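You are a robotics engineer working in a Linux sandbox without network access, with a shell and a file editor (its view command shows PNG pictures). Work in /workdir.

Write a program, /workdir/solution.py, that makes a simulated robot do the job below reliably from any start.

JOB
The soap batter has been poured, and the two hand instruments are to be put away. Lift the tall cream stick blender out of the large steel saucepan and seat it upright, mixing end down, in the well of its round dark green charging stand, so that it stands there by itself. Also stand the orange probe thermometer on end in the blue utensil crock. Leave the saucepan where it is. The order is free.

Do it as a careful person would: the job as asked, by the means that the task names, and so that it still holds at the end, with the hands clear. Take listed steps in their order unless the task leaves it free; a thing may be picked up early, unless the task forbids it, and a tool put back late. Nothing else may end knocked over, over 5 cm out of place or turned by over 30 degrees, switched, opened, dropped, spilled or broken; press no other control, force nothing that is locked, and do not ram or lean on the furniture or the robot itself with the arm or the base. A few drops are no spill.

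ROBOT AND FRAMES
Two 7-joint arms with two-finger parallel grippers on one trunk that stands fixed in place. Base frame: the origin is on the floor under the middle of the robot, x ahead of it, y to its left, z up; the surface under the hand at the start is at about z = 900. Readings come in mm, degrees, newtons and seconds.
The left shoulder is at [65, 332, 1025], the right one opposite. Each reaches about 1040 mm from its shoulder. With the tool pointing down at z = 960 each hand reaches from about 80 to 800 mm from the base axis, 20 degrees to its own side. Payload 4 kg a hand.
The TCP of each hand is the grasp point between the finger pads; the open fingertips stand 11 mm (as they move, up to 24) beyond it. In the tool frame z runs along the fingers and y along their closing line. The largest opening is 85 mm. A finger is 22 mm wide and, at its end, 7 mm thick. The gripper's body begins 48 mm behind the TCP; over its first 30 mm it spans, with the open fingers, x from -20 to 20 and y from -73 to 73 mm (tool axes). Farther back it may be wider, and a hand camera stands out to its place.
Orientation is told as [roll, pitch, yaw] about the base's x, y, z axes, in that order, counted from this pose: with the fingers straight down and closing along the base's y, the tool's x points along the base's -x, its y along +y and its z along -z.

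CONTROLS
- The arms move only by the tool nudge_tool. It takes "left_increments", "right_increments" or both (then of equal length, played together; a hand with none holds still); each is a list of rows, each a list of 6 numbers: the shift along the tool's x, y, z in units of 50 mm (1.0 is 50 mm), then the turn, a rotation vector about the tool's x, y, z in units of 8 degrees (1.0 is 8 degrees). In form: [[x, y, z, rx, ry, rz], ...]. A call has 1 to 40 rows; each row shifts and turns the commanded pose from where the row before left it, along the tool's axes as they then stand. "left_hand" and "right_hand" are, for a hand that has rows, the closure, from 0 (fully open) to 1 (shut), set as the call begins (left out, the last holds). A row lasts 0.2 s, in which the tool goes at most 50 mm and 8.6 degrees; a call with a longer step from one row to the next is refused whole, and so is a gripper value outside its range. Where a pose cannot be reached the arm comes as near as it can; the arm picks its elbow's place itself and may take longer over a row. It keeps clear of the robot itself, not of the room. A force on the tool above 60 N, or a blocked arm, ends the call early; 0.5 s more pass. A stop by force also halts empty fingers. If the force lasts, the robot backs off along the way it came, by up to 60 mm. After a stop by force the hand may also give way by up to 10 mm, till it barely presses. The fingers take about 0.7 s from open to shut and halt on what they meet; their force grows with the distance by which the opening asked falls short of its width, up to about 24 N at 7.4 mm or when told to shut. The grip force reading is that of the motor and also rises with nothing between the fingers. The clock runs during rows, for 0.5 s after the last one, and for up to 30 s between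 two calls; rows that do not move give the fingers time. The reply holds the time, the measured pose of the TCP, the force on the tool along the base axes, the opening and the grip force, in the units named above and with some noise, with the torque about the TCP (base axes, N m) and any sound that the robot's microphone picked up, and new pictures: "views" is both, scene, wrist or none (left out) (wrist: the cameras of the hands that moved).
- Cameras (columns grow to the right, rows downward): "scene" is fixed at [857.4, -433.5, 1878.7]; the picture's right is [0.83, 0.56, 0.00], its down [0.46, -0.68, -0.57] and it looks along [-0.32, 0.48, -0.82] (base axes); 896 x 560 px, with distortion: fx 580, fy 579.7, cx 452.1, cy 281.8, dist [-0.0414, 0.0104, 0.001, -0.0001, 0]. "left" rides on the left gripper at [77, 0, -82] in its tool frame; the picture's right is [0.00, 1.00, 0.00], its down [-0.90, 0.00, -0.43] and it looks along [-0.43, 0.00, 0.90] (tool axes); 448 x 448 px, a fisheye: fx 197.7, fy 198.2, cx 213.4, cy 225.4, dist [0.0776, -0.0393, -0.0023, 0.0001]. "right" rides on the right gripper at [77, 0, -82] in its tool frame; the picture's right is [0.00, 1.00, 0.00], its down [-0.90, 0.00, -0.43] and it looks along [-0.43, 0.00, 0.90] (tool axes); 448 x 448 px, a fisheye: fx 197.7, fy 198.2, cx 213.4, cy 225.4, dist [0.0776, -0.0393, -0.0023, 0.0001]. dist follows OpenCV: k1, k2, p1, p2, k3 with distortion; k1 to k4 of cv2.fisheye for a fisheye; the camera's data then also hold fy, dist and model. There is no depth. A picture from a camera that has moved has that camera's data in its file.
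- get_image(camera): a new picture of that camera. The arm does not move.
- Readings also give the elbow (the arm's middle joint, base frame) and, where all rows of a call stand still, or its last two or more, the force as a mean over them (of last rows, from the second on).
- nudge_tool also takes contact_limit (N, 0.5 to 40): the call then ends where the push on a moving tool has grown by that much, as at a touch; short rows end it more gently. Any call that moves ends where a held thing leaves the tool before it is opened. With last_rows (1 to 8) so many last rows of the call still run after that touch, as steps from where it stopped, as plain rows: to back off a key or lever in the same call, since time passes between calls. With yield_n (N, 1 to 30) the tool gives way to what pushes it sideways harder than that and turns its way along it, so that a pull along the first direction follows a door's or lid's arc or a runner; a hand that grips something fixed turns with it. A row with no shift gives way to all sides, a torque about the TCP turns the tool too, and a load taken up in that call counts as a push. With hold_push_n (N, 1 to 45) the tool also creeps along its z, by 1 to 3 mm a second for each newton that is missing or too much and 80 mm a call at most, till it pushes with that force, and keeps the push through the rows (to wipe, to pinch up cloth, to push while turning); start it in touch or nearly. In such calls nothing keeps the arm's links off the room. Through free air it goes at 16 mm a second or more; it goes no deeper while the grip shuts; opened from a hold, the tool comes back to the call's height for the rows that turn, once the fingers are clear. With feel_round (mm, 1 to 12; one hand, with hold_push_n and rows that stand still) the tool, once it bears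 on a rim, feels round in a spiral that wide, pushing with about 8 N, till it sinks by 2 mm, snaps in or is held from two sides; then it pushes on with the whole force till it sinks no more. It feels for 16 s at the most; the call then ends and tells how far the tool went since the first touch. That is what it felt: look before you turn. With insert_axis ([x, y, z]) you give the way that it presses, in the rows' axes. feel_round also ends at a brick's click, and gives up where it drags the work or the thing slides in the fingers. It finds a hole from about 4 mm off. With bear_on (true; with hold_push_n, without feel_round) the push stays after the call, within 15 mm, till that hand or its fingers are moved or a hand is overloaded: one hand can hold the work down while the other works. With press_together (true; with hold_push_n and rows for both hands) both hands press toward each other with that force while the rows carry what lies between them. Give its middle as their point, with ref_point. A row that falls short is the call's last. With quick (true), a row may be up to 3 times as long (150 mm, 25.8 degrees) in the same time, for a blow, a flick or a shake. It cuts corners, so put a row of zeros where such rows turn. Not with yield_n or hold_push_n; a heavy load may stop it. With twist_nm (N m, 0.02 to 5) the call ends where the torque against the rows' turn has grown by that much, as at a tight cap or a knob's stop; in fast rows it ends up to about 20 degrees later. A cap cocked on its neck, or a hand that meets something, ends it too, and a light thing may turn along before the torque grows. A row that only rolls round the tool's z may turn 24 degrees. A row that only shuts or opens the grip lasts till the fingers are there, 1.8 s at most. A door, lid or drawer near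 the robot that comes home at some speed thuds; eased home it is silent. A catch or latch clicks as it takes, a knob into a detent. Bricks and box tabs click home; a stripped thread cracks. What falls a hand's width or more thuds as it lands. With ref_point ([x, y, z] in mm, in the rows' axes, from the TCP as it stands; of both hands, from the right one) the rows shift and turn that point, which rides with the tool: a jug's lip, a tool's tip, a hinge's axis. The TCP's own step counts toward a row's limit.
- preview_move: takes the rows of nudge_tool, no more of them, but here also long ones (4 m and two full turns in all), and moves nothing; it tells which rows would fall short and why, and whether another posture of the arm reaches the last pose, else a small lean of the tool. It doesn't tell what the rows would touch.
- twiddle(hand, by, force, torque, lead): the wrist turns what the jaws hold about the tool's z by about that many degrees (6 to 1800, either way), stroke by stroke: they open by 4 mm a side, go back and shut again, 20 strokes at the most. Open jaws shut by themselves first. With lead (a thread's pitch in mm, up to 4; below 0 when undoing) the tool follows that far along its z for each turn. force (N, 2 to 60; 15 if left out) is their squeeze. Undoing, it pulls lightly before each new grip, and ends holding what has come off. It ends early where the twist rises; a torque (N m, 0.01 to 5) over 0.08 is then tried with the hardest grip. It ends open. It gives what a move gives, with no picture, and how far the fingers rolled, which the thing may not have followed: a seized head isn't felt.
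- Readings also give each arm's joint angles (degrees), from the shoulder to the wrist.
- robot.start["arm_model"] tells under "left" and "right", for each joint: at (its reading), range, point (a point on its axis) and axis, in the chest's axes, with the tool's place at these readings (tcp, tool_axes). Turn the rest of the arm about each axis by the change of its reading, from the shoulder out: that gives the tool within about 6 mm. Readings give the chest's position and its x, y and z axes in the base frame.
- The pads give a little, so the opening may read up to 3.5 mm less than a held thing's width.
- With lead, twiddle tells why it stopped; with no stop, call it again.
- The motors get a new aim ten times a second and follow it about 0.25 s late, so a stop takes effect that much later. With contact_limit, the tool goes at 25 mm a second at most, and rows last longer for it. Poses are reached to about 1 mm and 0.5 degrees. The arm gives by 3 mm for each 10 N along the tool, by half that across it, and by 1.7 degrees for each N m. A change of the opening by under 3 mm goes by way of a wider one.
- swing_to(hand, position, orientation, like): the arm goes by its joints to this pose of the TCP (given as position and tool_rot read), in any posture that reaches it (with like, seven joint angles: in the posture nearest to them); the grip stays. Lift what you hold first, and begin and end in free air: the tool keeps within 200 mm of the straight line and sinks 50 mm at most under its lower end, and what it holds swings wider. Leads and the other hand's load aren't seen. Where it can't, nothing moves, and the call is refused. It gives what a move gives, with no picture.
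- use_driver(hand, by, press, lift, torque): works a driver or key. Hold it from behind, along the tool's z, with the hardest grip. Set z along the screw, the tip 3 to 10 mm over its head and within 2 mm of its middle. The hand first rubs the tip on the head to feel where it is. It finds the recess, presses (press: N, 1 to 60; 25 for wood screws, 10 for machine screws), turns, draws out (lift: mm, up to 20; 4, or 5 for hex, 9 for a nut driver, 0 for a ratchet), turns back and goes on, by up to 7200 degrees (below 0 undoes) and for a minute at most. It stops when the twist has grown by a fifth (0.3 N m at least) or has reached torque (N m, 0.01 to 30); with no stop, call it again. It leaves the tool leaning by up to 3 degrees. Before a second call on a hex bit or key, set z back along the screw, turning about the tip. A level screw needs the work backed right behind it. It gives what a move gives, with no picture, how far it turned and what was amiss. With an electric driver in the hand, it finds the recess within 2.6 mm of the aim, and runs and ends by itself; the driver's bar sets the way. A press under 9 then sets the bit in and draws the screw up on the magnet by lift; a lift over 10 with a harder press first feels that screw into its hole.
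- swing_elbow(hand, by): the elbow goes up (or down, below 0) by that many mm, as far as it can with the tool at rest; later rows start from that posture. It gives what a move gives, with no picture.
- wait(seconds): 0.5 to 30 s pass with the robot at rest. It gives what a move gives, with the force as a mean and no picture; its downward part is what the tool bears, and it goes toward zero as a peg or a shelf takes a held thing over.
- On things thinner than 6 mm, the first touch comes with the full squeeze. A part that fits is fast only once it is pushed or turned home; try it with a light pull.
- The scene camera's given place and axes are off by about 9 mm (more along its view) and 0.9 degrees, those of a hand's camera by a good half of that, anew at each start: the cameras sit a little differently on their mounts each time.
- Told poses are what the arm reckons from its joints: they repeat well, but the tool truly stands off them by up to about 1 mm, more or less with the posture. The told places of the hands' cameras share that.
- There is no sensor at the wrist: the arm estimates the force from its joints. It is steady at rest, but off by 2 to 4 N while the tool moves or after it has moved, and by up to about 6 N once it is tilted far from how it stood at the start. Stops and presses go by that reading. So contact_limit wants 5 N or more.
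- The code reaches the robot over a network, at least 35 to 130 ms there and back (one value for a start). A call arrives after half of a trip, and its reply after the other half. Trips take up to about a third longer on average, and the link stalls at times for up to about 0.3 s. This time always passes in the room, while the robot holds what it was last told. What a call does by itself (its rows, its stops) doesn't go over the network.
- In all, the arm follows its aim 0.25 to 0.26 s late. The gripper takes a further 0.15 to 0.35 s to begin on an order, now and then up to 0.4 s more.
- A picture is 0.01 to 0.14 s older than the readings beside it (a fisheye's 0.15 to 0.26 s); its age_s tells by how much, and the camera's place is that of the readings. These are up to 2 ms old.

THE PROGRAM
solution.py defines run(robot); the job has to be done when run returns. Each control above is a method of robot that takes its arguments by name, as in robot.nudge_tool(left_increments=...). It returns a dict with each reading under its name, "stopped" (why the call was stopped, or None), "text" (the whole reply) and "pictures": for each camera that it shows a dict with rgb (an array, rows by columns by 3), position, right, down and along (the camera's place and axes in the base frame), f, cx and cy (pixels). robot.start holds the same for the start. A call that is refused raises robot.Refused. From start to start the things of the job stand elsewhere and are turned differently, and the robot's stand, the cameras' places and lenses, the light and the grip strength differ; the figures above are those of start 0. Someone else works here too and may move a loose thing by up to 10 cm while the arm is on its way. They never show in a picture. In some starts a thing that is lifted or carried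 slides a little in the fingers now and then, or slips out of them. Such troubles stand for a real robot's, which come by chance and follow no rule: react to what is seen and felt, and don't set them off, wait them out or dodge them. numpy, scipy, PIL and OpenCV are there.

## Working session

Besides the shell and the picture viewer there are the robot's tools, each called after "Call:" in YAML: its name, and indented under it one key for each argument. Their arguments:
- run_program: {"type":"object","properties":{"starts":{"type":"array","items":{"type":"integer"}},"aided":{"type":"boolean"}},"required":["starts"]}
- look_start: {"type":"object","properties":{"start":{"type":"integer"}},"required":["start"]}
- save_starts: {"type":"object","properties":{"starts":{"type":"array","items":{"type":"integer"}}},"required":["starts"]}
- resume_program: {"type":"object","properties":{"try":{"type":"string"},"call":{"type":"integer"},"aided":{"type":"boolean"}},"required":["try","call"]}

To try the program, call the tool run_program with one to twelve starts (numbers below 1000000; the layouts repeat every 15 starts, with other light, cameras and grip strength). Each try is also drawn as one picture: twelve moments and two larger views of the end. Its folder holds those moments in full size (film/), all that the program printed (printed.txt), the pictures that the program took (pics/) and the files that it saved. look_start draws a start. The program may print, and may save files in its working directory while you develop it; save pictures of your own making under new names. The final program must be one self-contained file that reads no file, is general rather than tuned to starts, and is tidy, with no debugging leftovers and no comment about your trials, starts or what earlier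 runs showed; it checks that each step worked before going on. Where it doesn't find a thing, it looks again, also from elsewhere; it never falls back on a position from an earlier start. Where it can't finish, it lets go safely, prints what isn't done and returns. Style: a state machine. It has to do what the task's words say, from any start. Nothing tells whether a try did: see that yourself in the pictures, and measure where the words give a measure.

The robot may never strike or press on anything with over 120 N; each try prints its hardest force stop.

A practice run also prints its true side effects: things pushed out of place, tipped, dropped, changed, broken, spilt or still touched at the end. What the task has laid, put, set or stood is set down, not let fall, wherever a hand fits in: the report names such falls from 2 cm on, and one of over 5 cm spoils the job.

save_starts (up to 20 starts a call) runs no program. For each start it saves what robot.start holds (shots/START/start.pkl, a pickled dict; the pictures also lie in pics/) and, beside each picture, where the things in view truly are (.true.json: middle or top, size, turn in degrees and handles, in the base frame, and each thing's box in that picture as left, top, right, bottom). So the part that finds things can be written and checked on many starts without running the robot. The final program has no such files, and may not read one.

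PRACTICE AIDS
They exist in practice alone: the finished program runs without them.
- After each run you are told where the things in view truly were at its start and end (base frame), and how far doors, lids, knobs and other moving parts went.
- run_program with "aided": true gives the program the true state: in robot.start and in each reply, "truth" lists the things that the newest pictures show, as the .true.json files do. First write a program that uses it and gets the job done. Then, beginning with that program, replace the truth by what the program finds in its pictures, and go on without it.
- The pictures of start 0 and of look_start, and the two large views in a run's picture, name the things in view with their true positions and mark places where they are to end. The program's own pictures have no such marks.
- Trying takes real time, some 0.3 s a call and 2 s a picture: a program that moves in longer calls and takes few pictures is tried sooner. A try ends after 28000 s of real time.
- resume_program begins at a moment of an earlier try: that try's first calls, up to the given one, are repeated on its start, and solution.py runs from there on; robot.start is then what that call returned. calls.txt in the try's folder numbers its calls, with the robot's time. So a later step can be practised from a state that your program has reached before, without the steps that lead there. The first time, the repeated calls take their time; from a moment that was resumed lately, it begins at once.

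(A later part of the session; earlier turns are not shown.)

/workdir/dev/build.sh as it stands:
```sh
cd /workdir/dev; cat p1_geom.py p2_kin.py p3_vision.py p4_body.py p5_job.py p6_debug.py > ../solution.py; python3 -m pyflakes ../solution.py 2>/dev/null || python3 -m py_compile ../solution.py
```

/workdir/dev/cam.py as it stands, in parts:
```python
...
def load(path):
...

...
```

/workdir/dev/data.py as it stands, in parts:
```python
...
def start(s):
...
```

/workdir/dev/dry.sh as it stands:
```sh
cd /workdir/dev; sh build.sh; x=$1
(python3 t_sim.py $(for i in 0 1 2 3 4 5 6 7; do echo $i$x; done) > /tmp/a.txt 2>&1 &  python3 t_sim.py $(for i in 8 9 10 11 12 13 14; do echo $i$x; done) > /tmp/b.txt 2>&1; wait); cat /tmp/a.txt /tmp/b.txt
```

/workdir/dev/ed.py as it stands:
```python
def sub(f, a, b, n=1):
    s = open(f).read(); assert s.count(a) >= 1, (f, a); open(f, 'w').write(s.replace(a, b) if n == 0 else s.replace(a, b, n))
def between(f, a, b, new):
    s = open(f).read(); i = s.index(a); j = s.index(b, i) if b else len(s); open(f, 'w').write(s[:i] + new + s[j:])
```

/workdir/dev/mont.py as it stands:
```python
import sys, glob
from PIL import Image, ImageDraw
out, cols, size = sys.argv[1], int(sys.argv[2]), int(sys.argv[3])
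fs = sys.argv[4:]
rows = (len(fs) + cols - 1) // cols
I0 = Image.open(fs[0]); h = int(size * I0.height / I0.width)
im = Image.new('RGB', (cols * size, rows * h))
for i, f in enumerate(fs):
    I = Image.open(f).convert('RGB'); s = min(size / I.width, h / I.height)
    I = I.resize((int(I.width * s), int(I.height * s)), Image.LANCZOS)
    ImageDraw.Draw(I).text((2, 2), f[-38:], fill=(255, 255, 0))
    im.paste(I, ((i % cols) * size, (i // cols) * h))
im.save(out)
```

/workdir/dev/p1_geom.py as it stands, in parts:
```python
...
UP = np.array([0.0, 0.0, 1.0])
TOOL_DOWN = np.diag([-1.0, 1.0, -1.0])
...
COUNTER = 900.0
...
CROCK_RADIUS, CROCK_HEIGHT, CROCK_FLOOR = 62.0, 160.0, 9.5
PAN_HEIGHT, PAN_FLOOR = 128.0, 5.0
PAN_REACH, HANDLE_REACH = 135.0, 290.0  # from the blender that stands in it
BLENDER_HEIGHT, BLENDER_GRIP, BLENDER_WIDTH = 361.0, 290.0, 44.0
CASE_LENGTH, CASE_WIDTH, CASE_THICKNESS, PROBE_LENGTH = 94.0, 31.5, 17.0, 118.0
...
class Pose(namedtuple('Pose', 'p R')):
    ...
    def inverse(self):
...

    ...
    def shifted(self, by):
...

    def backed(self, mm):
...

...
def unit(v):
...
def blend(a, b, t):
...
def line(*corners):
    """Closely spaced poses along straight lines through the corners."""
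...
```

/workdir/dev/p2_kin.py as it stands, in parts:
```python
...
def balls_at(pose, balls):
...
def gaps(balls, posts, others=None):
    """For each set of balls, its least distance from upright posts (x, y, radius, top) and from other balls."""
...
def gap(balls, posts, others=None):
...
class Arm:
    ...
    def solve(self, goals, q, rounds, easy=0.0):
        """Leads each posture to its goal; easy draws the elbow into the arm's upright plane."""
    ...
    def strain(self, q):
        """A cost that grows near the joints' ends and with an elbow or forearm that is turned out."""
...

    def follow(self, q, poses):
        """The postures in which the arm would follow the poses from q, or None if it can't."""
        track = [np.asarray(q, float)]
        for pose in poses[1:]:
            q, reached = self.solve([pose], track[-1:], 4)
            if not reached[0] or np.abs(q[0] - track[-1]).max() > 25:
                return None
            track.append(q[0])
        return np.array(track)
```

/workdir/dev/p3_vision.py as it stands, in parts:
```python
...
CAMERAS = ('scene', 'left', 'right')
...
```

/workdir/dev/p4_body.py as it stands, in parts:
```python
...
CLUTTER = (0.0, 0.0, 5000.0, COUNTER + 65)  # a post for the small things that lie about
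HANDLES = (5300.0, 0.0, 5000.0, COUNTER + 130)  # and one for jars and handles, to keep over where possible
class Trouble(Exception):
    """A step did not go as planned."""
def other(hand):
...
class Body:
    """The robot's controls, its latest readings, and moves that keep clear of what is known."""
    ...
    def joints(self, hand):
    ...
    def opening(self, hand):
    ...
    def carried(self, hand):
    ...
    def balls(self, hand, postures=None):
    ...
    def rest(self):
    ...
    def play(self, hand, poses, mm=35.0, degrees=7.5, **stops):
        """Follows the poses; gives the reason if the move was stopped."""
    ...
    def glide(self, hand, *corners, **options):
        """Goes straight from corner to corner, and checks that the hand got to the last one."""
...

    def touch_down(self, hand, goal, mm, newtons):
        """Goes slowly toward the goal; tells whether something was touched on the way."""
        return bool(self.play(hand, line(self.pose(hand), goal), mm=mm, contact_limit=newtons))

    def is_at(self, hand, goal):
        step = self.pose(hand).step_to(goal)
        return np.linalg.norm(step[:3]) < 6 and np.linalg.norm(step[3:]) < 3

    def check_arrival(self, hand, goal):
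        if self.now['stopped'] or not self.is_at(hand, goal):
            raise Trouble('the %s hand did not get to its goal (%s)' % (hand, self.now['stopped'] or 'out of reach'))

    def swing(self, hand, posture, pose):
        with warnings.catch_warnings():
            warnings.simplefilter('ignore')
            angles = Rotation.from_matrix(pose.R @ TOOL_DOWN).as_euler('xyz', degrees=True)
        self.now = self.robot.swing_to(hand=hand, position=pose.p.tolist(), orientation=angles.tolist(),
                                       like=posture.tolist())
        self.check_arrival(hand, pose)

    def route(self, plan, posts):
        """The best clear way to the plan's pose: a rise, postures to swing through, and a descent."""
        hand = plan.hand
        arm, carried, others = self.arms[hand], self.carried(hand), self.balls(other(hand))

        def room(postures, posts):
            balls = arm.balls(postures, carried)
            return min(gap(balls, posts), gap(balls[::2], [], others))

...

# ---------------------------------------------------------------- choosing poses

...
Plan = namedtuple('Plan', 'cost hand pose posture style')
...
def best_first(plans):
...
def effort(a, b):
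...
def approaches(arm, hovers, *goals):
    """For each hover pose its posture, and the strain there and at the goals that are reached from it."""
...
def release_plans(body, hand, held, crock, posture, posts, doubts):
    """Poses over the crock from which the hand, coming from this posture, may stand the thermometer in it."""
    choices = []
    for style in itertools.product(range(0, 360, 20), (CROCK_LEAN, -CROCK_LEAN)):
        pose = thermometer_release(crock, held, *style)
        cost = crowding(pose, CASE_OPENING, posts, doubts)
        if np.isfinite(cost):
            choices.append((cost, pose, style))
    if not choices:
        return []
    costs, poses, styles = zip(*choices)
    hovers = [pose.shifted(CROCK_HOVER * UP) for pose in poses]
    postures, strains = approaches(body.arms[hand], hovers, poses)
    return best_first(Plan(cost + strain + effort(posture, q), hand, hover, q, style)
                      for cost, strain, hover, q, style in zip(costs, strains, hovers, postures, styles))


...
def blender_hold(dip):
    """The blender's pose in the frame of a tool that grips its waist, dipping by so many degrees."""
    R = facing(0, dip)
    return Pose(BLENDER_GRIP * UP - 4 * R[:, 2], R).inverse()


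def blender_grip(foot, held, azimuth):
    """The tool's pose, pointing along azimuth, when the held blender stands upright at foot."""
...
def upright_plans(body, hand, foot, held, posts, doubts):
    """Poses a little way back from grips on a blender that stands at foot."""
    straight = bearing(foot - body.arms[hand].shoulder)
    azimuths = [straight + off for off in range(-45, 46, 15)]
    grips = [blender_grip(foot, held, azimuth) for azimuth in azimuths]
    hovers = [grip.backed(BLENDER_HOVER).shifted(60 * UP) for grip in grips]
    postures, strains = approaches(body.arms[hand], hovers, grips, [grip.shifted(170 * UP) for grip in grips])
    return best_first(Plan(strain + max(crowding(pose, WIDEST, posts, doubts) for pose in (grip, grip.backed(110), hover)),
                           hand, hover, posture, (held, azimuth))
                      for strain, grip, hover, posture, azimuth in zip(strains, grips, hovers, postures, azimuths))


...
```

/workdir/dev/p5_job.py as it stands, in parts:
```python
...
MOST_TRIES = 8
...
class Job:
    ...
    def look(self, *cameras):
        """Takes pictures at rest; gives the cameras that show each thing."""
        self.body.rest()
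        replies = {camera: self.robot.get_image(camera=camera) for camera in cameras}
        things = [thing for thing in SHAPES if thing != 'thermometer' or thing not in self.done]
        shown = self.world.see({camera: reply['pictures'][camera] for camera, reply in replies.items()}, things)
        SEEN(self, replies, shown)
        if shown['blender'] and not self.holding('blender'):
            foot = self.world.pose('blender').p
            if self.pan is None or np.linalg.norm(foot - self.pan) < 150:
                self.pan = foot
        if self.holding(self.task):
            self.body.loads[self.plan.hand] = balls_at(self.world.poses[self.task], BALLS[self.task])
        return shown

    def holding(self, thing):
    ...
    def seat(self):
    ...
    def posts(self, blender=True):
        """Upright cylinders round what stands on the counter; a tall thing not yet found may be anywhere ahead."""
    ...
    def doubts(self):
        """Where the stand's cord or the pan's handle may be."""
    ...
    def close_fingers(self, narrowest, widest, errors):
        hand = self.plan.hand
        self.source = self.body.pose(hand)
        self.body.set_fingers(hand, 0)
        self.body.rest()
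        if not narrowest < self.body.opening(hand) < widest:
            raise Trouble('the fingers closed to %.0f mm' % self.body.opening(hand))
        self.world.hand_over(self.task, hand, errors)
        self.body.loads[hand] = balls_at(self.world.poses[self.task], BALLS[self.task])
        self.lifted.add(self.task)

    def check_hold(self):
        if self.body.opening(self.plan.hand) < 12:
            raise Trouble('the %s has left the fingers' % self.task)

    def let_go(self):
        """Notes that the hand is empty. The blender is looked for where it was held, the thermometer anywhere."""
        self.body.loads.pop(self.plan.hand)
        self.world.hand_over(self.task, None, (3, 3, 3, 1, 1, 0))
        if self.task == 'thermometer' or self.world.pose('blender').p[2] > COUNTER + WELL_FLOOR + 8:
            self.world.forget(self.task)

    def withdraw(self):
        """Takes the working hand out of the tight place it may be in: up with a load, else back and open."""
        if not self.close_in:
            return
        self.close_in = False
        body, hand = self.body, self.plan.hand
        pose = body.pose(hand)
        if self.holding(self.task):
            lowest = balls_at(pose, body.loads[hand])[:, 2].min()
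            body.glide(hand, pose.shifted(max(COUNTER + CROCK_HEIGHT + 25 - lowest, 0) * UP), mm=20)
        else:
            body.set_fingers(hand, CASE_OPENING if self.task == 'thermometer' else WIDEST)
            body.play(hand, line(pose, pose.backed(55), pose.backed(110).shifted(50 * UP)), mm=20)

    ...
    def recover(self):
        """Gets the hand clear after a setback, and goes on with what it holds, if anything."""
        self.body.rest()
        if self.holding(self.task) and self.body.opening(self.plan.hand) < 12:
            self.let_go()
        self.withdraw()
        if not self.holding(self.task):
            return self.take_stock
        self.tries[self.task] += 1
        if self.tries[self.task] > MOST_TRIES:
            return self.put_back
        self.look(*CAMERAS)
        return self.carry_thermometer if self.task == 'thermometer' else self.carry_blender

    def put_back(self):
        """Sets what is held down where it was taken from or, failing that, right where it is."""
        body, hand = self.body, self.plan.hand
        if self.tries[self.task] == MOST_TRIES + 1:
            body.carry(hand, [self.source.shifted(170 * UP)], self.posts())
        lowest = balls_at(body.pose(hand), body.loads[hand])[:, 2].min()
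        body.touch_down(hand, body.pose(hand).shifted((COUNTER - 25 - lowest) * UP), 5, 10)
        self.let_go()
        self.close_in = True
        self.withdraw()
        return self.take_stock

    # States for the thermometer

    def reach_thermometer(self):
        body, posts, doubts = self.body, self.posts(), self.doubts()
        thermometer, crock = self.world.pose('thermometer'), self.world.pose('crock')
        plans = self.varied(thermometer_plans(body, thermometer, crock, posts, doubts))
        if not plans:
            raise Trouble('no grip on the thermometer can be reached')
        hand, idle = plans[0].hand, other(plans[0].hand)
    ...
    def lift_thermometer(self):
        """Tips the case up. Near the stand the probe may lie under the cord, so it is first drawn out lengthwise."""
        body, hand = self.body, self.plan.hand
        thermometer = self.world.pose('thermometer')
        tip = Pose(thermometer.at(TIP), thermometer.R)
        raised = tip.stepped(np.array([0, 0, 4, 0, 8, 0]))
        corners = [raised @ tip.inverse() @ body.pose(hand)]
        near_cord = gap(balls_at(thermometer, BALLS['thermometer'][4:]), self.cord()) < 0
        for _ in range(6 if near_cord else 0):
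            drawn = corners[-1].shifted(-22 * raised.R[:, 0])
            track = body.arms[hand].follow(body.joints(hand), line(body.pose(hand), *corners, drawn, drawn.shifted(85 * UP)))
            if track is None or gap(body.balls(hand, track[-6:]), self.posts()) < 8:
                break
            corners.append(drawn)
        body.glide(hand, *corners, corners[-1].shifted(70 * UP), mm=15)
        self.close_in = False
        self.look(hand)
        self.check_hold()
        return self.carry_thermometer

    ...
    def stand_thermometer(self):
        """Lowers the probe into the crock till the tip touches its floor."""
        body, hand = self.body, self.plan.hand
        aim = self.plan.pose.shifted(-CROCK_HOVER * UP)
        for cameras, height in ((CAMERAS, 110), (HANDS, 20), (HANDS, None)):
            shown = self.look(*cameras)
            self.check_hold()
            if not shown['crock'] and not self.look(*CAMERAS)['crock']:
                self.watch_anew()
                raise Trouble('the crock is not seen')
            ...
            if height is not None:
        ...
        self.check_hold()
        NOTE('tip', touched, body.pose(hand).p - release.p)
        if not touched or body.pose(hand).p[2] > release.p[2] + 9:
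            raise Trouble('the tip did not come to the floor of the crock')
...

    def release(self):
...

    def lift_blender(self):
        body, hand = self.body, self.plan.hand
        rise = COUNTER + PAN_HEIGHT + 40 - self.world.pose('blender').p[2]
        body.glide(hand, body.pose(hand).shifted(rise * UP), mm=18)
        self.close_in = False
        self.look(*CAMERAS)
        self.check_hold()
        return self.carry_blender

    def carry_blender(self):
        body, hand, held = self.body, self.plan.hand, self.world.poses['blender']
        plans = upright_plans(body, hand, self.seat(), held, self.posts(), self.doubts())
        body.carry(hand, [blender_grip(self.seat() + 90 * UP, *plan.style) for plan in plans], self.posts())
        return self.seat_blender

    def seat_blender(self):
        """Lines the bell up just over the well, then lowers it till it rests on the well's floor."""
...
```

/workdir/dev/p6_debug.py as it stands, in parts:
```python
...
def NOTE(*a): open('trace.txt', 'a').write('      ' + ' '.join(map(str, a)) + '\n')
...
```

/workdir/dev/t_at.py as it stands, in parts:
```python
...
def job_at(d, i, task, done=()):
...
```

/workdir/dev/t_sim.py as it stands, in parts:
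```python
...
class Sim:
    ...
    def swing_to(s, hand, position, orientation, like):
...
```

View /workdir/runs/009_start1/film.png

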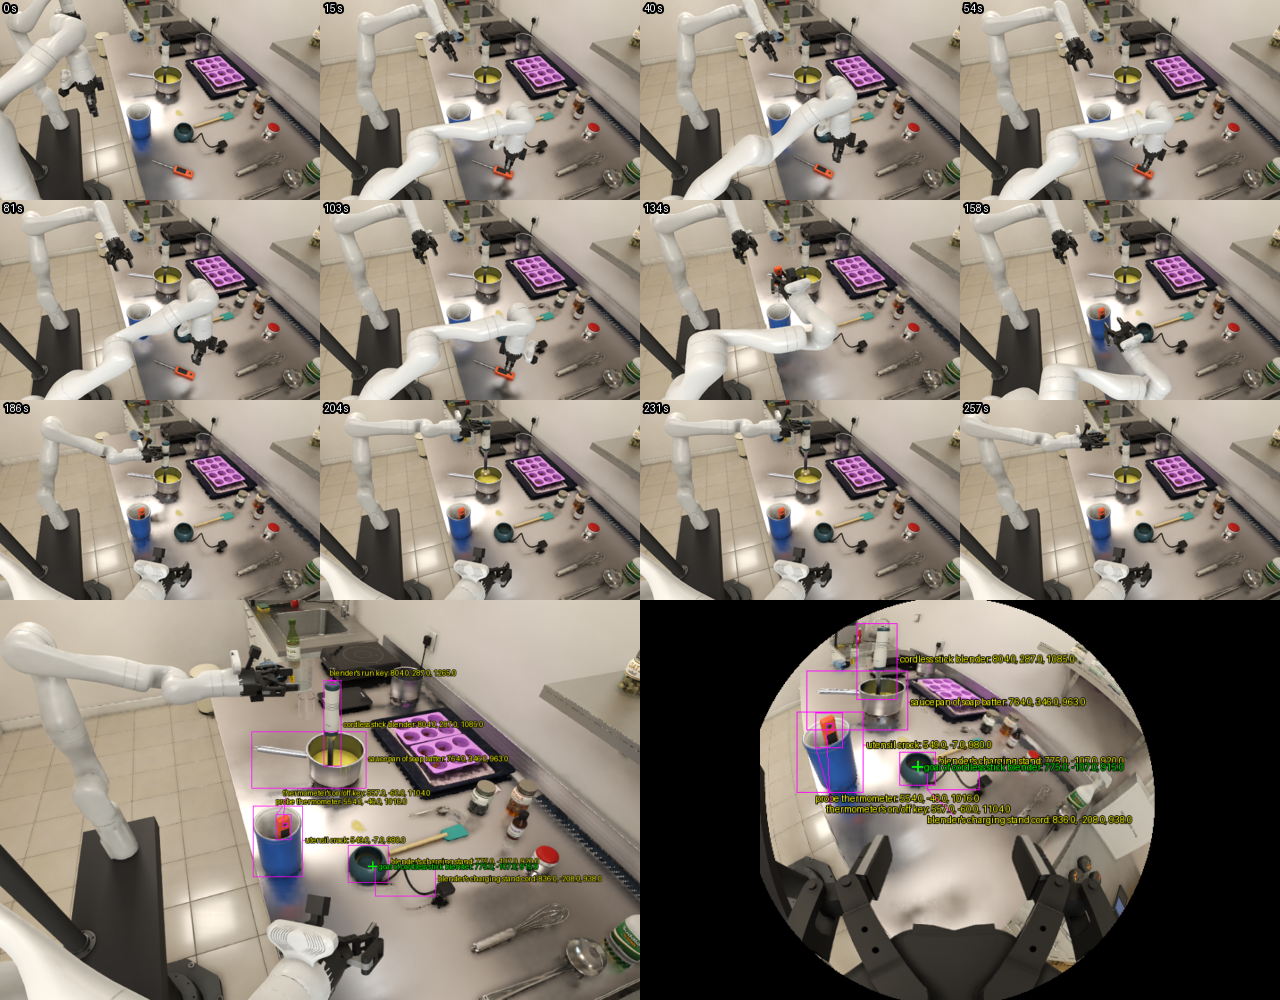

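```bash
cd /workdir/dev; cat > /tmp/q.py <<'E'
exec(open('t_at.py').read())
L = pickle.load(open('/workdir/runs/009_start1/log.pkl', 'rb'))
for i, e in enumerate(L[:22]):
    n = e['now']; t = e['truth'].get('thermometer'); print(i, round(n['time']), np.array(n['right_joint angles']).round(), np.array(n['left_joint angles']).round(), t and (np.round(t['centre']), round(t['yaw'])))
job = job_at('009_start1', 20, 'blender', ['thermometer']); b = job.body; hand = 'left'; arm = b.arms[hand]
plans = upright_plans(b, hand, job.seat(), job.world.poses['blender'], job.posts(), job.doubts())
for p in plans:
    goal = blender_grip(job.seat() + 90 * UP, *p.style); start = b.pose(hand)
    top = max(start.p[2], goal.p[2]); a, c = (pose.shifted((top - pose.p[2]) * UP) for pose in (start, goal))
    poses = line(start, a, c, goal); tr = arm.follow(b.joints(hand), poses)
    print(round(p.cost, 1), p.style[1], p.posture, None if tr is None else (gap(arm.balls(tr, b.carried(hand)), job.posts()), gap(arm.balls(tr, b.carried(hand)), [], b.balls('right'))))
    q = b.joints(hand)
    for k, pose in enumerate(poses[1:]):
        q2, ok = arm.solve([pose], [q], 4)
        if not ok[0] or np.abs(q2[0] - q).max() > 25: print('   fails at', k, len(poses), q, q2[0], ok); break
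        q = q2[0]
E
python3 - < /tmp/q.py; grep -n -B1 -A3 "12[0-9]\.[0-9] s" ../runs/009_start1/calls.txt | head -20
```

```text
0 1 [ 36.  13.  -2.  54.   1. 113. 142.] [ -40.    8.    8.   60.   -1.  112. -133.] (array([ 633., -284.,  909.]), -40)
1 15 [  0.  49.   1.  37.  -1.  94. 140.] [ -14.   23.   -1.   63.  -47.   90. -150.] (array([ 633., -284.,  909.]), -40)
2 20 [  0.  49.   1.  48.  -0.  83. 140.] [ -14.   23.   -1.   63.  -47.   90. -150.] (array([ 633., -284.,  909.]), -40)
3 23 [ -0.  50.   0.  51.  -0.  79. 140.] [ -14.   23.   -1.   63.  -47.   90. -150.] (array([ 633., -284.,  909.]), -40)
4 40 [  2.  56.  83.   2. -76. 117. 142.] [ -14.   23.   -1.   63.  -47.   90. -150.] (array([ 641., -274.,  909.]), -48)
5 54 [ -0.  49.  -0.  37.   0.  94. 132.] [  -6.   14.   -1.   74.  -45.   85. -118.] (array([ 641., -274.,  909.]), -48)
6 59 [ -0.  49.  -1.  48.   1.  83. 132.] [  -6.   14.   -1.   74.  -45.   85. -118.] (array([ 641., -274.,  909.]), -48)
7 62 [ -0.  50.  -1.  51.   1.  79. 132.] [  -6.   14.   -1.   74.  -45.   85. -118.] (array([ 641., -274.,  909.]), -48)
8 80 [ -0.  57.   6.   1.   0. 115. 135.] [  -6.   14.   -1.   74.  -45.   85. -118.] (array([ 638., -289.,  909.]), -42)
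9 103 [ -0.  49.   2.  37.  -2.  94. -40.] [-24.   9.  -2.  81. -51.  97. -37.] (array([ 638., -289.,  909.]), -42)
10 108 [  0.  50.   2.  47.  -2.  84. -40.] [-24.   9.  -2.  81. -51.  97. -37.] (array([ 638., -289.,  909.]), -42)
11 111 [ -1.  50.   0.  50.   0.  79. -42.] [-24.   9.  -2.  81. -51.  97. -37.] (array([ 638., -289.,  909.]), -42)
12 119 [ -2.  54.   3.  24.   2.  96. -39.] [-24.   9.  -2.  81. -51.  97. -37.] (array([ 687., -332., 1002.]), -43)
13 137 [ -9.  38.  -8.  70. -83. 101. 107.] [-24.   9.  -2.  81. -51.  97. -37.] (array([ 555.,  -43., 1197.]), -82)
14 142 [ -8.  41.  -6.  76. -80. 100. 117.] [-24.   9.  -2.  81. -51.  97. -37.] (array([ 555.,  -45., 1126.]), -77)
15 148 [ -8.  47.  -6.  81. -77.  98. 128.] [-24.   9.  -2.  81. -51.  97. -37.] (array([ 555.,  -47., 1034.]), -77)
16 158 [-21.  49. -11.  70. -70. 106. 120.] [-24.   9.  -2.  81. -51.  97. -37.] (array([ 554.,  -46., 1016.]), -77)
17 176 [-38.  13.   2.  88. -62.  78. 113.] [ -2.   1.  -4. 119.   3. -26.  -3.] (array([ 554.,  -46., 1016.]), -77)
18 180 [-38.  13.   2.  88. -62.  78. 113.] [  4.  19.   0. 112.   1. -36.  -1.] (array([ 554.,  -46., 1016.]), -77)
19 183 [-38.  13.   2.  88. -62.  78. 113.] [  4.  25.   1. 102.   1. -33.  -1.] (array([ 554.,  -46., 1016.]), -77)
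20 191 [-38.  13.   2.  88. -62.  78. 113.] [ 2. 16. -2. 83.  3. -6. -3.] (array([ 554.,  -46., 1016.]), -77)
21 199 [-38.  13.   2.  88. -62.  78. 113.] [ 2. 16. -2. 83.  3. -6. -3.] (array([ 554.,  -46., 1016.]), -77)
0.0 -31.843672163629993 [ 29.6  10.6  -1.6  97.8   3.  -13.9  -3. ] (np.float64(-20.999338642394378), np.float64(297.51536736793776))
2.5 -61.84367216362999 [  3.4  26.7  -0.   74.6  88.4 -58.2 -80. ] (np.float64(-21.0009747399331), np.float64(317.8674996750769))
2.6 -1.8436721636299929 [ 59.1  26.    0.   75.9 -87.8 -57.   78.4] (np.float64(-20.996937243044613), np.float64(246.94474649787173))
5.1 -46.84367216362999 [ 14.1  15.1   0.1  91.8  72.8 -34.5 -66.9] (np.float64(-21.00026970046474), np.float64(317.86750071711697))
5.5 -16.843672163629993 [ 47.9  14.7  -0.1  92.5 -71.1 -33.1  64.7] (np.float64(-20.99826087876727), np.float64(279.7018170306685))
67-67 119.0 s get_image
68:68 123.2 s swing_to
69:69 129.2 s swing_to
70-70 134.3 s swing_to
71-71 135.7 s nudge_tool
72-72 136.8 s wait
```

```bash
cd /workdir/dev; cat > /tmp/q.py <<'E'
exec(open('t_at.py').read())
L = pickle.load(open('/workdir/runs/009_start1/log.pkl', 'rb'))
for e in L[18:24]: print(e['now']['left_position'], e['now']['left_opening'], e['truth']['blender']['centre'], e['truth']['blender'].get('foot_top_z'))
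E
python3 - < /tmp/q.py
cat p1_geom.py p2_kin.py p3_vision.py p4_body.py > ../solution.py; cat >> ../solution.py <<'E'
np.set_printoptions(precision=0, suppress=True, linewidth=200)
def run(robot):
    b = Body(robot); arm = b.arms['right']; home = b.joints('right'); hp = b.pose('right'); print(home, hp.p)
    for q in ([-4.6, 18.1, 0.9, 67.9, 58.7, -26, -53.9], [-4.6, 18.1, 0.9, 67.9, 58.7, 10, -53.9], [-4.6, 18.1, 0.9, 67.9, 0, -26, -53.9], [-4.6, 30, 0.9, 80, 58.7, -26, -53.9],
              [-4.6, 30, 0.9, 80, 58.7, -60, -53.9], [-4.8, 22.4, 1.2, 98.1, 84.4, -88.7, -60], [-4.8, 0, 1.2, 50, 30, 40, -50], [-4.8, 30, 1.2, 60, 30, -20, -50]):
        q = np.array(q, float); pose = arm.poses(q[None])[0]
        try:
            b.swing('right', q, pose); print('ok ', q, pose.p, pose.R[2], b.joints('right'), b.now['time'])
            b.swing('right', home, hp)
        except (robot.Refused, Trouble) as e: print('NO ', q, pose.p, pose.R[2], e)
E
```

```text
[742.3, 288.3, 1198.4] 85.2 [800.0, 285.0, 1085.0] [905.0, 1266.0]
[795.8, 284.7, 1195.2] 85.2 [800.0, 285.0, 1085.0] [905.0, 1266.0]
[796.4, 285.3, 1357.4] 43.2 [803.0, 286.0, 1209.0] [1028.0, 1390.0]
[796.4, 285.3, 1357.5] 43.2 [803.0, 286.0, 1209.0] [1028.0, 1390.0]
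[796.4, 285.3, 1357.5] 43.2 [803.0, 286.0, 1209.0] [1028.0, 1390.0]
[796.4, 285.3, 1357.5] 43.2 [803.0, 286.0, 1209.0] [1028.0, 1390.0]
```

Call:
resume_program:
  try: "009_start1"
  call: 68

```text
start 1: the program ran to its end; ended at 150 s after 12 calls; force stops 0; side effects: thermometer is still touched; picture: runs/010_start1/film.png
truly, at the start (base frame, mm): cordless stick blender middle [800.0, 285.0, 1085.0], turned -51.0 degrees; blender's charging stand middle [775.0, -107.0, 920.0], turned -90.0 degrees; probe thermometer middle [633.0, -284.0, 909.0], turned -40.0 degrees; utensil crock middle [549.0, -7.0, 980.0], turned -127.0 degrees; saucepan of soap batter middle [764.0, 346.0, 963.0], turned -51.0 degrees
truly, at the end (base frame, mm): cordless stick blender middle [800.0, 285.0, 1085.0], turned -51.0 degrees; blender's charging stand middle [775.0, -107.0, 920.0], turned -90.0 degrees; probe thermometer middle [860.0, -461.0, 1340.0], turned -91.0 degrees; utensil crock middle [549.0, -7.0, 980.0], turned -127.0 degrees; saucepan of soap batter middle [764.0, 346.0, 963.0], turned -51.0 degrees; thermometer's on/off key middle [852.0, -484.0, 1426.0], slid to -0.0 (shut 0.0, open 2.0); blender's run key middle [800.0, 285.0, 1265.0], slid to -0.0 (shut 0.0, open 2.0)
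truly, parts that move: blender's run key slides from 0 (shut) to 2 (open) mm: -0 at the start, -0 to -0 on the way, -0 at the end; thermometer's on/off key slides from 0 (shut) to 2 (open) mm: -0 at the start, -0 to -0 on the way, -0 at the end
[ -2.  29.   4.  44.  29.  35. -46.] [ 842. -478. 1420.]
NO  [ -5.  18.   1.  68.  59. -26. -54.] [ 785. -279. 1535.] [1. 0. 0.] it found no way there; nothing moved
ok  [ -5.  18.   1.  68.  59.  10. -54.] [ 803. -444. 1440.] [ 1.  0. -0.] [ -4.  18.   2.  68.  57.  10. -53.] 125.6
ok  [ -5.  18.   1.  68.   0. -26. -54.] [ 770. -393. 1601.] [ 1. -1.  1.] [ -6.  18.  -0.  68.   1. -25. -54.] 131.7
ok  [ -5.  30.   1.  80.  59. -26. -54.] [ 859. -286. 1252.] [ 1.  0. -0.] [ -4.  30.   2.  80.  57. -26. -53.] 140.4
NO  [ -5.  30.   1.  80.  59. -60. -54.] [ 778. -164. 1357.] [1. 0. 0.] it found no way there; nothing moved
NO  [ -5.  22.   1.  98.  84. -89. -60.] [ 542.  -67. 1274.] [ 1. -0.  0.] it found no way there; nothing moved
ok  [ -5.   0.   1.  50.  30.  40. -50.] [ 580. -483. 1668.] [ 1. -0.  0.] [  0.  -0.   6.  50.  30.  40. -50.] 147.6
NO  [ -5.  30.   1.  60.  30. -20. -50.] [ 877. -354. 1480.] [ 1. -0.  0.] it found no way there; nothing moved
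```

```bash
cd /workdir/dev; cat ../runs/010_start1/calls.txt | tail -14; python3 - <<'E'
import json; print(json.load(open('/workdir/shots/1/pics/000_scene.json')))
E
cat p1_geom.py p2_kin.py p3_vision.py p4_body.py > ../solution.py; cat >> ../solution.py <<'E'
np.set_printoptions(precision=0, suppress=True, linewidth=200)
def run(robot):
    b = Body(robot); arm = b.arms['right']; home = b.joints('right'); hp = b.pose('right'); print(home, hp.p)
    def go(q):
        q = np.array(q, float); pose = arm.poses(q[None])[0]; t = b.now['time']
        try:
            b.swing('right', q, pose); print('ok ', q, pose.p, round(b.now['time'] - t, 1)); return True
        except (robot.Refused, Trouble) as e: print('NO ', q, pose.p, e)
    goal = np.array([-4.8, 30, 1.2, 60, 30, -20, -50])
    for t in (1, 0.3, 0.5, 0.7, 0.85, 1): go(home + (goal - home) * t)
    print(b.now['text'][:300])
    a = b.joints('right'); goal = np.array([-4.8, 22.4, 1.2, 98.1, 84.4, -88.7, -60])
    for t in (1, 0.75, 0.25, 0.5, 0.75, 1): go(a + (goal - a) * t)
E
```

```text
63 113.1 s nudge_tool
64 114.2 s wait
65 117.8 s nudge_tool
66 118.9 s wait
67 119.0 s get_image
68 123.2 s swing_to
69 125.6 s swing_to
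70 127.9 s swing_to
71 131.7 s swing_to
72 135.6 s swing_to
73 140.4 s swing_to
74 145.3 s swing_to
75 147.6 s swing_to
76 149.6 s swing_to
{'position': [435.5, -669.7, 1784.7], 'right': [0.9463, -0.3232, 0.0], 'down': [-0.2246, -0.6577, -0.7191], 'along': [0.2324, 0.6805, -0.6949], 'f': 528.6, 'cx': 452.1, 'cy': 281.8, 'fy': 528.3, 'dist': [-0.0414, 0.0104, 0.001, -0.0001, 0], 'model': 'radial', 'age_s': 0.047}
```

Call:
resume_program:
  try: "009_start1"
  call: 68

```text
start 1: the program ran to its end; ended at 144 s after 12 calls; force stops 0; side effects: thermometer is still touched; picture: runs/011_start1/film.png
truly, at the start (base frame, mm): cordless stick blender middle [800.0, 285.0, 1085.0], turned -51.0 degrees; blender's charging stand middle [775.0, -107.0, 920.0], turned -90.0 degrees; probe thermometer middle [633.0, -284.0, 909.0], turned -40.0 degrees; utensil crock middle [549.0, -7.0, 980.0], turned -127.0 degrees; saucepan of soap batter middle [764.0, 346.0, 963.0], turned -51.0 degrees
truly, at the end (base frame, mm): cordless stick blender middle [800.0, 285.0, 1085.0], turned -51.0 degrees; blender's charging stand middle [775.0, -107.0, 920.0], turned -90.0 degrees; probe thermometer middle [545.0, -43.0, 1194.0], turned -94.0 degrees; utensil crock middle [549.0, -7.0, 980.0], turned -127.0 degrees; saucepan of soap batter middle [764.0, 346.0, 963.0], turned -51.0 degrees; thermometer's on/off key middle [543.0, -60.0, 1282.0], slid to -0.0 (shut 0.0, open 2.0); blender's run key middle [800.0, 285.0, 1265.0], slid to -0.0 (shut 0.0, open 2.0)
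truly, parts that move: thermometer's on/off key slides from 0 (shut) to 2 (open) mm: -0 at the start, -0 to -0 on the way, -0 at the end; blender's run key slides from 0 (shut) to 2 (open) mm: -0 at the start, -0 to -0 on the way, -0 at the end
[ -2.  29.   4.  44.  29.  34. -46.] [ 842. -478. 1420.]
NO  [ -5.  30.   1.  60.  30. -20. -50.] [ 877. -354. 1480.] it found no way there; nothing moved
ok  [ -3.  29.   3.  49.  29.  18. -47.] [ 871. -445. 1440.] 1.8
ok  [ -4.  29.   2.  52.  30.   7. -48.] [ 882. -420. 1452.] 1.4
ok  [ -4.  30.   2.  55.  30.  -4. -49.] [ 885. -394. 1464.] 1.3
ok  [ -4.  30.   2.  58.  30. -12. -49.] [ 883. -374. 1472.] 1.2
ok  [ -5.  30.   1.  60.  30. -20. -50.] [ 877. -354. 1480.] 1.3
time: 130.2
left_position: [466.7, 237.8, 1246.6]
left_tool_rot: [42.7, -32.5, -136.8]
left_contact_force: [-1.9, -1.6, -1.6]
left_ft_torque: [-0.03, -0.25, 0.26]
left_opening: 85.2
left_gripper_force: 0.1
left_joint angles: [-23.7, 9.1, -1.5, 81.3, -51.1, 97.0, -37.1]
left_elbow: [119.0, 362.1, 143
ok  [ -5.  22.   1.  98.  84. -89. -60.] [ 542.  -67. 1274.] 4.9
ok  [ -5.  24.   1.  89.  70. -72. -57.] [ 676. -110. 1337.] 1.6
ok  [ -6.  28.  -1.  70.  42. -37. -50.] [ 841. -274. 1457.] 2.7
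ok  [ -5.  26.   0.  79.  56. -54. -54.] [ 776. -186. 1405.] 1.7
ok  [ -5.  24.   1.  89.  70. -72. -57.] [ 676. -110. 1337.] 1.6
ok  [ -5.  22.   1.  98.  84. -89. -60.] [ 542.  -67. 1274.] 1.7
```

```bash
cd /workdir/runs/009_start1/pics; ls | sed -n 30,52p | tr '\n' ' '; python3 /workdir/dev/mont.py /workdir/pics/m.png 3 448 $(ls *_left.png | sed -n 9,12p) $(ls *_right.png | tail -3 | head -1) $(ls *_scene.png | tail -3 | head -1)
```

```text
040_scene.png 043_right.json 043_right.png 047_right.json 047_right.png 057_scene.json 057_scene.png 058_left.json 058_left.png 059_right.json 059_right.png 068_right.json 068_right.png 069_scene.json 069_scene.png 072_right.json 072_right.png 076_right.json 076_right.png 082_right.json 082_right.png 094_scene.json 094_scene.png 
```

View /workdir/pics/m.png

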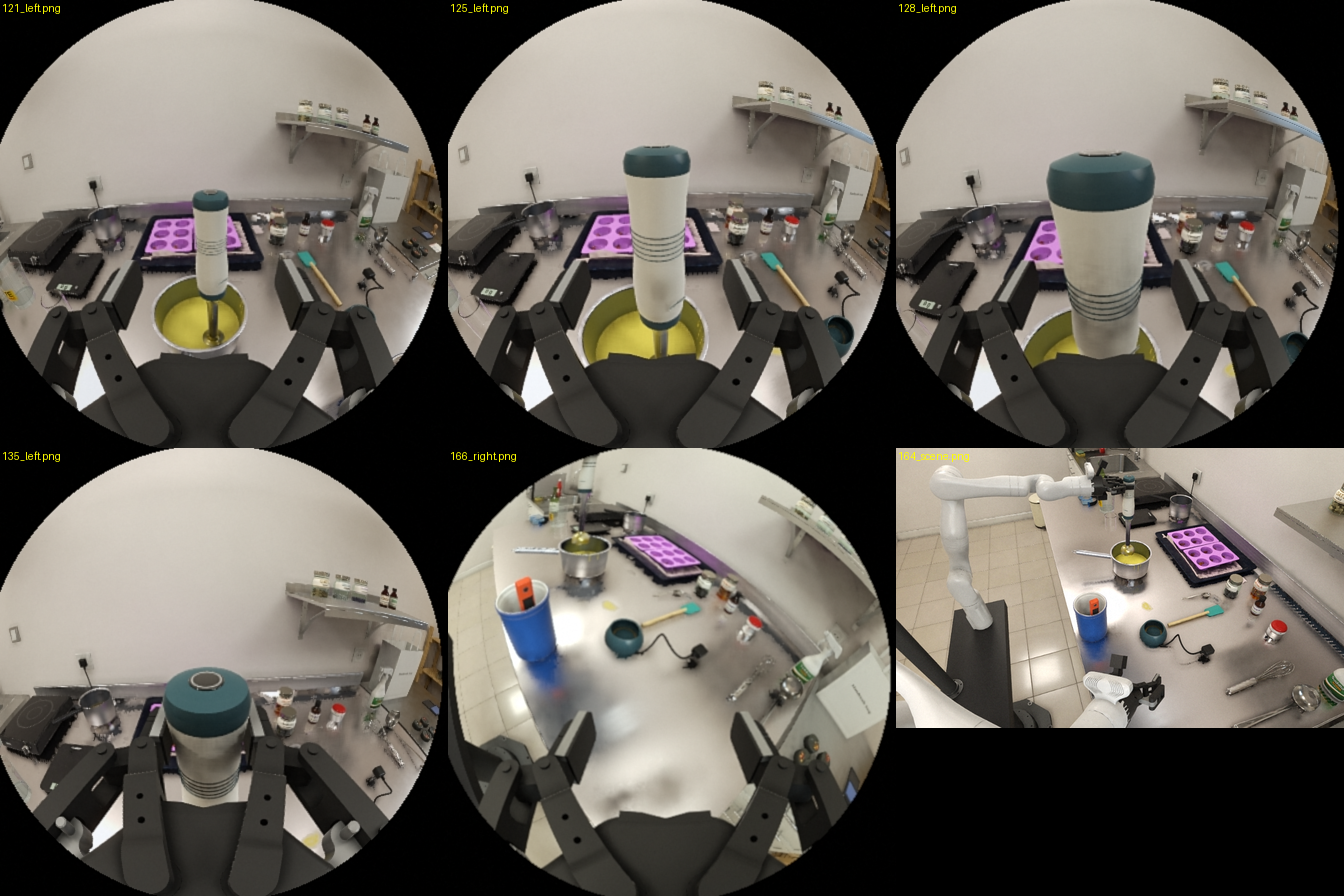

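```bash
cd /workdir/dev; python3 - <<'E'
from ed import *
sub('p1_geom.py', '361.0, 290.0, 44.0', '361.0, 272.0, 44.0')
between('p2_kin.py', '    def follow(self', None, '''    def follow(self, q, poses):
        """The postures in which the arm would follow the poses from q, as far as it can."""
        track = [np.asarray(q, float)]
        for pose in poses[1:]:
            q, reached = self.solve([pose], track[-1:], 4)
            if not reached[0] or np.abs(q[0] - track[-1]).max() > 25:
                break
            track.append(q[0])
        return np.array(track)
''')
between('p4_body.py', '    def touch_down(', '    def is_at(', '''    def retreat(self, hand, *corners):
        """Goes straight from corner to corner, as far as the arm can with ease."""
        poses = line(self.pose(hand), *corners)
        track = self.arms[hand].follow(self.joints(hand), poses)
        self.play(hand, poses[:max(len(track) if len(track) == len(poses) else len(track) - 2, 2)], mm=20)

    def touch_down(self, hand, goal, mm, newtons):
        """Goes slowly toward the goal; tells whether something was touched on the way."""
        return bool(self.play(hand, line(self.pose(hand), goal), mm=mm, contact_limit=newtons))

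''')
between('p4_body.py', '    def swing(', '# ---------------------------------------------------------------- choosing poses', '''    def swing(self, hand, posture, pose=None):
        """Goes by the joints to the posture, in halves if the whole way is refused."""
        pose = pose or self.arms[hand].poses(posture[None])[0]
        with warnings.catch_warnings():
            warnings.simplefilter('ignore')
            angles = Rotation.from_matrix(pose.R @ TOOL_DOWN).as_euler('xyz', degrees=True)
        try:
            self.now = self.robot.swing_to(hand=hand, position=pose.p.tolist(), orientation=angles.tolist(),
                                           like=posture.tolist())
        except self.robot.Refused:
            NOTE('REFUSED', self.joints(hand), posture)
            if np.abs(posture - self.joints(hand)).max() < 12:
                raise
            self.swing(hand, (posture + self.joints(hand)) / 2)
            self.swing(hand, posture, pose)
        self.check_arrival(hand, pose)

    def room(self, hand, postures, posts):
        """For each posture, how far the arm and its load keep from the posts and from the other arm."""
        return gaps(self.arms[hand].balls(postures, self.carried(hand)), posts, self.balls(other(hand)))

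    def clearance(self, hand, track, posts):
        """The least room along the track, or 0 if it is blocked. It may begin in a tight place if it leaves it."""
        room = self.room(hand, track, posts)
        leaving = room[0] - 3 + 2 * np.arange(len(track))
        return room[room < leaving].min(initial=max(room[-1], 0)) if room[0] > 3 or room[-1] > 0 else 0

    def route(self, plan, posts):
        """The best clear way to the plan's pose: a rise, postures to swing through, and a descent."""
        hand, arm = plan.hand, self.arms[plan.hand]

        def risers(pose, posture):
            yield 0, posture
            for rise in (60, 130, 200):
                poses = line(pose, pose.shifted(rise * UP))
                track = arm.follow(posture, poses)
                if len(track) < len(poses) or self.clearance(hand, track, posts) < 5:
                    return
                yield rise, track[-1]

        found = []
        ends = itertools.product(risers(self.pose(hand), self.joints(hand)), risers(plan.pose, plan.posture))
        for ((rise, a), (drop, b)), arch in itertools.product(ends, range(4)):
            legs = max(int(np.abs(b - a).max() / 80) + 1, 3 if arch else 1)
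            t = np.linspace(0, 1, legs + 1)[:, None]
            stops = a + (b - a) * t + np.sin(np.pi * t) * arch * np.array([0, -8, 0, -3, 0, 0, 0])
            stops = np.clip(stops, arm.low + 1, arm.high - 1)
            track = np.vstack([np.linspace(*leg, 14) for leg in zip(stops, stops[1:])])
            clear = self.clearance(hand, track, posts + [CLUTTER])
            if clear > 8:
                near = max(35 - clear, 0) + max(20 - self.room(hand, track, [HANDLES]).min(), 0) / 10
                found.append(((rise + drop) / 30 + arch * 1.5 + near, rise, stops[1:], drop))
        return min(found, key=lambda way: way[0])[1:] if found else None

    def travel(self, plans, posts):
        """Takes a hand through free air to the first of the plans to which there is a way; gives that plan."""
        for plan in plans[:8]:
            hand = plan.hand
            if self.is_at(hand, plan.pose):
                return plan
            way = self.route(plan, posts)
            if way is None:
                continue
            rise, stops, drop = way
            if rise:
                self.glide(hand, self.pose(hand).shifted(rise * UP))
            try:
                for posture in stops[:-1]:
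                    self.swing(hand, posture)
                self.swing(hand, stops[-1], plan.pose.shifted(drop * UP))
            except self.robot.Refused:
                continue
            if drop:
                self.glide(hand, plan.pose)
            return plan
        raise Trouble('there is no clear way for the arm')

    def carry(self, hand, goals, posts):
        """Takes the hand up, across and down to the first goal to which there is a way, without tipping it."""
        arm, start = self.arms[hand], self.pose(hand)
        for goal in goals[:4]:
            aside, found = np.cross(UP, unit(goal.p - start.p)), []
            for rise, bow in itertools.product((0, 50, 100), (0, 70, -70, 140, -140)):
                top = max(start.p[2], goal.p[2]) + rise
                a, b = (pose.shifted((top - pose.p[2]) * UP) for pose in (start, goal))
                over = [blend(a, b, t).shifted(bow * np.sin(np.pi * t) * aside) for t in np.linspace(0, 1, 9)]
                poses = line(start, *over, goal)
                track = arm.follow(self.joints(hand), poses)
                clear = self.clearance(hand, track, posts) if len(track) == len(poses) else 0
                if clear > 5:
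                    cost = rise / 25 + abs(bow) / 40 + max(35 - clear, 0) / 2 + arm.strain(track).max()
                    found.append((cost, poses))
            if found:
                self.play(hand, min(found, key=lambda way: way[0])[1], mm=25)
                return self.check_arrival(hand, goal)
        raise Trouble('there is no clear way to carry it')


''')
between('p4_body.py', '    def clearance(', '    def route(', '''    def clearance(self, hand, track, posts):
        """The least room along the track, once it has left the tight place in which it may begin."""
        room = self.room(hand, track, posts)
        leaving = np.logical_and.accumulate(np.append(np.diff(room) > 0.5, False))
        return room[~leaving | (room > 8)].min()

''')
sub('p4_body.py', '''    postures, strains = approaches(body.arms[hand], hovers, poses)
    return best_first(Plan(cost + strain + effort(posture, q), hand, hover, q, style)''', '''    postures, strains = approaches(body.arms[hand], hovers, poses, [pose.backed(70) for pose in poses])
    return best_first(Plan(cost + 0.7 * strain + effort(posture, q), hand, hover, q, style)''')
sub('p4_body.py', "that grips its waist", "that grips its body")
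sub('p4_body.py', "grip.shifted(170 * UP) for grip in grips", "grip.shifted(190 * UP) for grip in grips")

sub('p5_job.py', "self.source = self.body.pose(hand)", "self.source = self.world.pose(self.task)")
sub('p5_job.py', '''            lowest = balls_at(pose, body.loads[hand])[:, 2].min()
            body.glide(hand, pose.shifted(max(COUNTER + CROCK_HEIGHT + 25 - lowest, 0) * UP), mm=20)
''', '''            lowest = balls_at(pose, body.loads[hand])[:, 2].min()
            body.retreat(hand, pose.shifted(max(COUNTER + CROCK_HEIGHT + 25 - lowest, 0) * UP))
''')
sub('p5_job.py', "body.play(hand, line(pose, pose.backed(55), pose.backed(110).shifted(50 * UP)), mm=20)", "body.retreat(hand, pose.backed(55), pose.backed(110).shifted(50 * pose.R[2, 2] * UP + 50 * UP))")
between('p5_job.py', '    def put_back(', '    # States for the thermometer', '''    def put_back(self):
        """Sets what is held down where it was taken from or, failing that, right where it is."""
        body, hand = self.body, self.plan.hand
        goal = self.source @ self.world.poses[self.task].inverse()
        if self.tries[self.task] <= MOST_TRIES + 1:
            over = goal.shifted((body.pose(hand).p[2] - goal.p[2]) * UP)
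            if np.linalg.norm(over.p - body.pose(hand).p) < 30:
                body.glide(hand, over, mm=15)
            else:
                body.carry(hand, [goal.shifted(170 * UP)], self.posts())
        lowest = balls_at(body.pose(hand), body.loads[hand])[:, 2].min()
        body.touch_down(hand, body.pose(hand).shifted((COUNTER - 25 - lowest) * UP), 5, 10)
        self.close_in = True
        return self.release

''')
sub('p5_job.py', '''            track = body.arms[hand].follow(body.joints(hand), line(body.pose(hand), *corners, drawn, drawn.shifted(85 * UP)))
            if track is None or gap(body.balls(hand, track[-6:]), self.posts()) < 8:
''', '''            poses = line(body.pose(hand), *corners, drawn, drawn.shifted(85 * UP))
            track = body.arms[hand].follow(body.joints(hand), poses)
            if len(track) < len(poses) or body.room(hand, track[-6:], self.posts()).min() < 8:
''')
between('p5_job.py', '    def lift_blender(', '    def carry_blender(', '''    def lift_blender(self):
        """Lifts the bell well over the pan's rim. A blender that slides far down is set back for a new grip."""
        body, hand = self.body, self.plan.hand
        for _ in range(3):
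            rise = COUNTER + PAN_HEIGHT + 55 - self.world.pose('blender').p[2]
            if rise < 12:
                break
            body.retreat(hand, body.pose(hand).shifted(rise * UP))
            self.check_hold()
            self.look(*CAMERAS)
            if body.pose(hand).p[2] - self.world.pose('blender').p[2] > BLENDER_HEIGHT - 60:
                return self.put_back
        self.close_in = False
        return self.carry_blender

''')
E
sh dry.sh
```

```text
0 OK [1, 1] t=95 cpu=4 r(10, -1, 0) 4.3 W[ 508  326 1179]-71 r(100, -4.5) 2.1 l 0.8 W[ 653 -269 1119]74 11
1 OK [1, 1] t=87 cpu=4 r(0, 1, 0) 5.2 W[ 587  257 1214]-66 r(80, -4.5) 2.9 l 0.7 W[ 541 -352 1142]38 10
2 OK [1, 1] t=91 cpu=5 r(0, -1, 0) 2.7 W[ 550  286 1227]-66 r(0, -4.5) 1.9 l 0.7 W[ 404 -250 1244]39 10
3 OK [1, 1] t=82 cpu=6 r(30, 1, 0) 3.3 W[ 568  335 1201]-60 r(0, 4.5) 1.3 l 0.6 W[ 402 -208 1252]6 10
4 OK [1, 1] t=98 cpu=6 r(0, -1, 0) 3.9 W[ 595  372 1172]-67 r(40, -4.5) 1.3 l 0.2 W[ 627 -316 1204]63 13
5 OK [1, 1] t=88 cpu=6 r(30, 1, 0) 2.2 W[ 441  578 1147]-45 r(20, 4.5) 1.5 l 0.4 W[ 453 -261 1148]54 12
6 OK [1, 1] t=96 cpu=4 r(30, 1, 0) 3.5 W[ 562  386 1150]-62 r(0, 4.5) 1.3 l 0.7 W[ 401 -291 1141]60 13
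7 OK [1, 1] t=92 cpu=3 r(30, 1, 0) 3.4 W[ 441  300 1161]-69 r(100, 4.5) 1.0 l 0.2 W[ 453 -333 1229]30 12
8 OK [1, 1] t=91 cpu=7 r(10, 1, 0) 4.3 W[ 397  223 1128]-78 r(80, -4.5) 1.9 l 0.8 W[ 489 -292 1188]42 12
9 OK [1, 1] t=89 cpu=5 r(10, -1, 0) 4.1 W[ 347  558 1163]-29 r(60, -4.5) 2.1 l 0.9 W[ 492 -275 1145]51 11
10 OK [1, 1] t=83 cpu=5 r(20, -1, 0) 2.6 W[ 448  311 1122]-57 r(40, 4.5) 0.8 l 0.8 W[ 405 -212 1246]26 10
11 OK [1, 1] t=102 cpu=5 r(0, -1, 0) 2.6 W[ 579  235 1137]-70 r(40, -4.5) 1.3 l 0.4 W[ 522 -345 1161]46 13
12 OK [1, 1] t=86 cpu=4 l(40, 1, 0) 4.2 W[ 254 -183 1506]37 l(0, -4.5) 1.5 l 0.6 W[ 429 -444 1221]22 11
13 OK [1, 1] t=98 cpu=4 r(30, 1, 0) 2.1 W[ 373  244 1123]-70 r(340, 4.5) 1.3 l 0.5 W[ 494 -358 1179]43 14
14 OK [1, 1] t=81 cpu=6 r(0, -1, 0) 2.2 W[ 506  459 1118]-71 r(40, -4.5) 1.3 l 1.3 W[ 453 -261 1148]54 9
```

```bash
cd /workdir/dev; python3 - <<'E'
from ed import *
s = open('p5_job.py').read()
import re
s = re.sub(r' +self\.check_hold\(\)\n', '', s); open('p5_job.py', 'w').write(s)
between('p5_job.py', '    def check_hold(', '    def let_go(', '''    def has_lost_hold(self):
        return self.holding(self.task) and self.body.opening(self.plan.hand) < 12

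''')
sub('p5_job.py', '''        self.body.rest()
        replies =''', '''        self.body.rest()
        if self.has_lost_hold():
            raise Trouble('the %s has left the fingers' % self.task)
        replies =''')
sub('p5_job.py', "if self.holding(self.task) and self.body.opening(self.plan.hand) < 12:\n            self.let_go()", "if self.has_lost_hold():\n            self.let_go()")
sub('p5_job.py', "if not touched or body.pose(hand).p[2] > release.p[2] + 9:", "if not touched or self.has_lost_hold() or body.pose(hand).p[2] > release.p[2] + 9:")
sub('p5_job.py', '"""Takes pictures at rest; gives the cameras that show each thing."""', '"""Checks the hold and takes pictures at rest; gives the cameras that show each thing."""')
sub('p4_body.py', "(hand, self.now['stopped'] or 'out of reach')", "(hand, self.now['stopped'] or 'out of reach')")
E
sh build.sh
```

```text
(no output)
```

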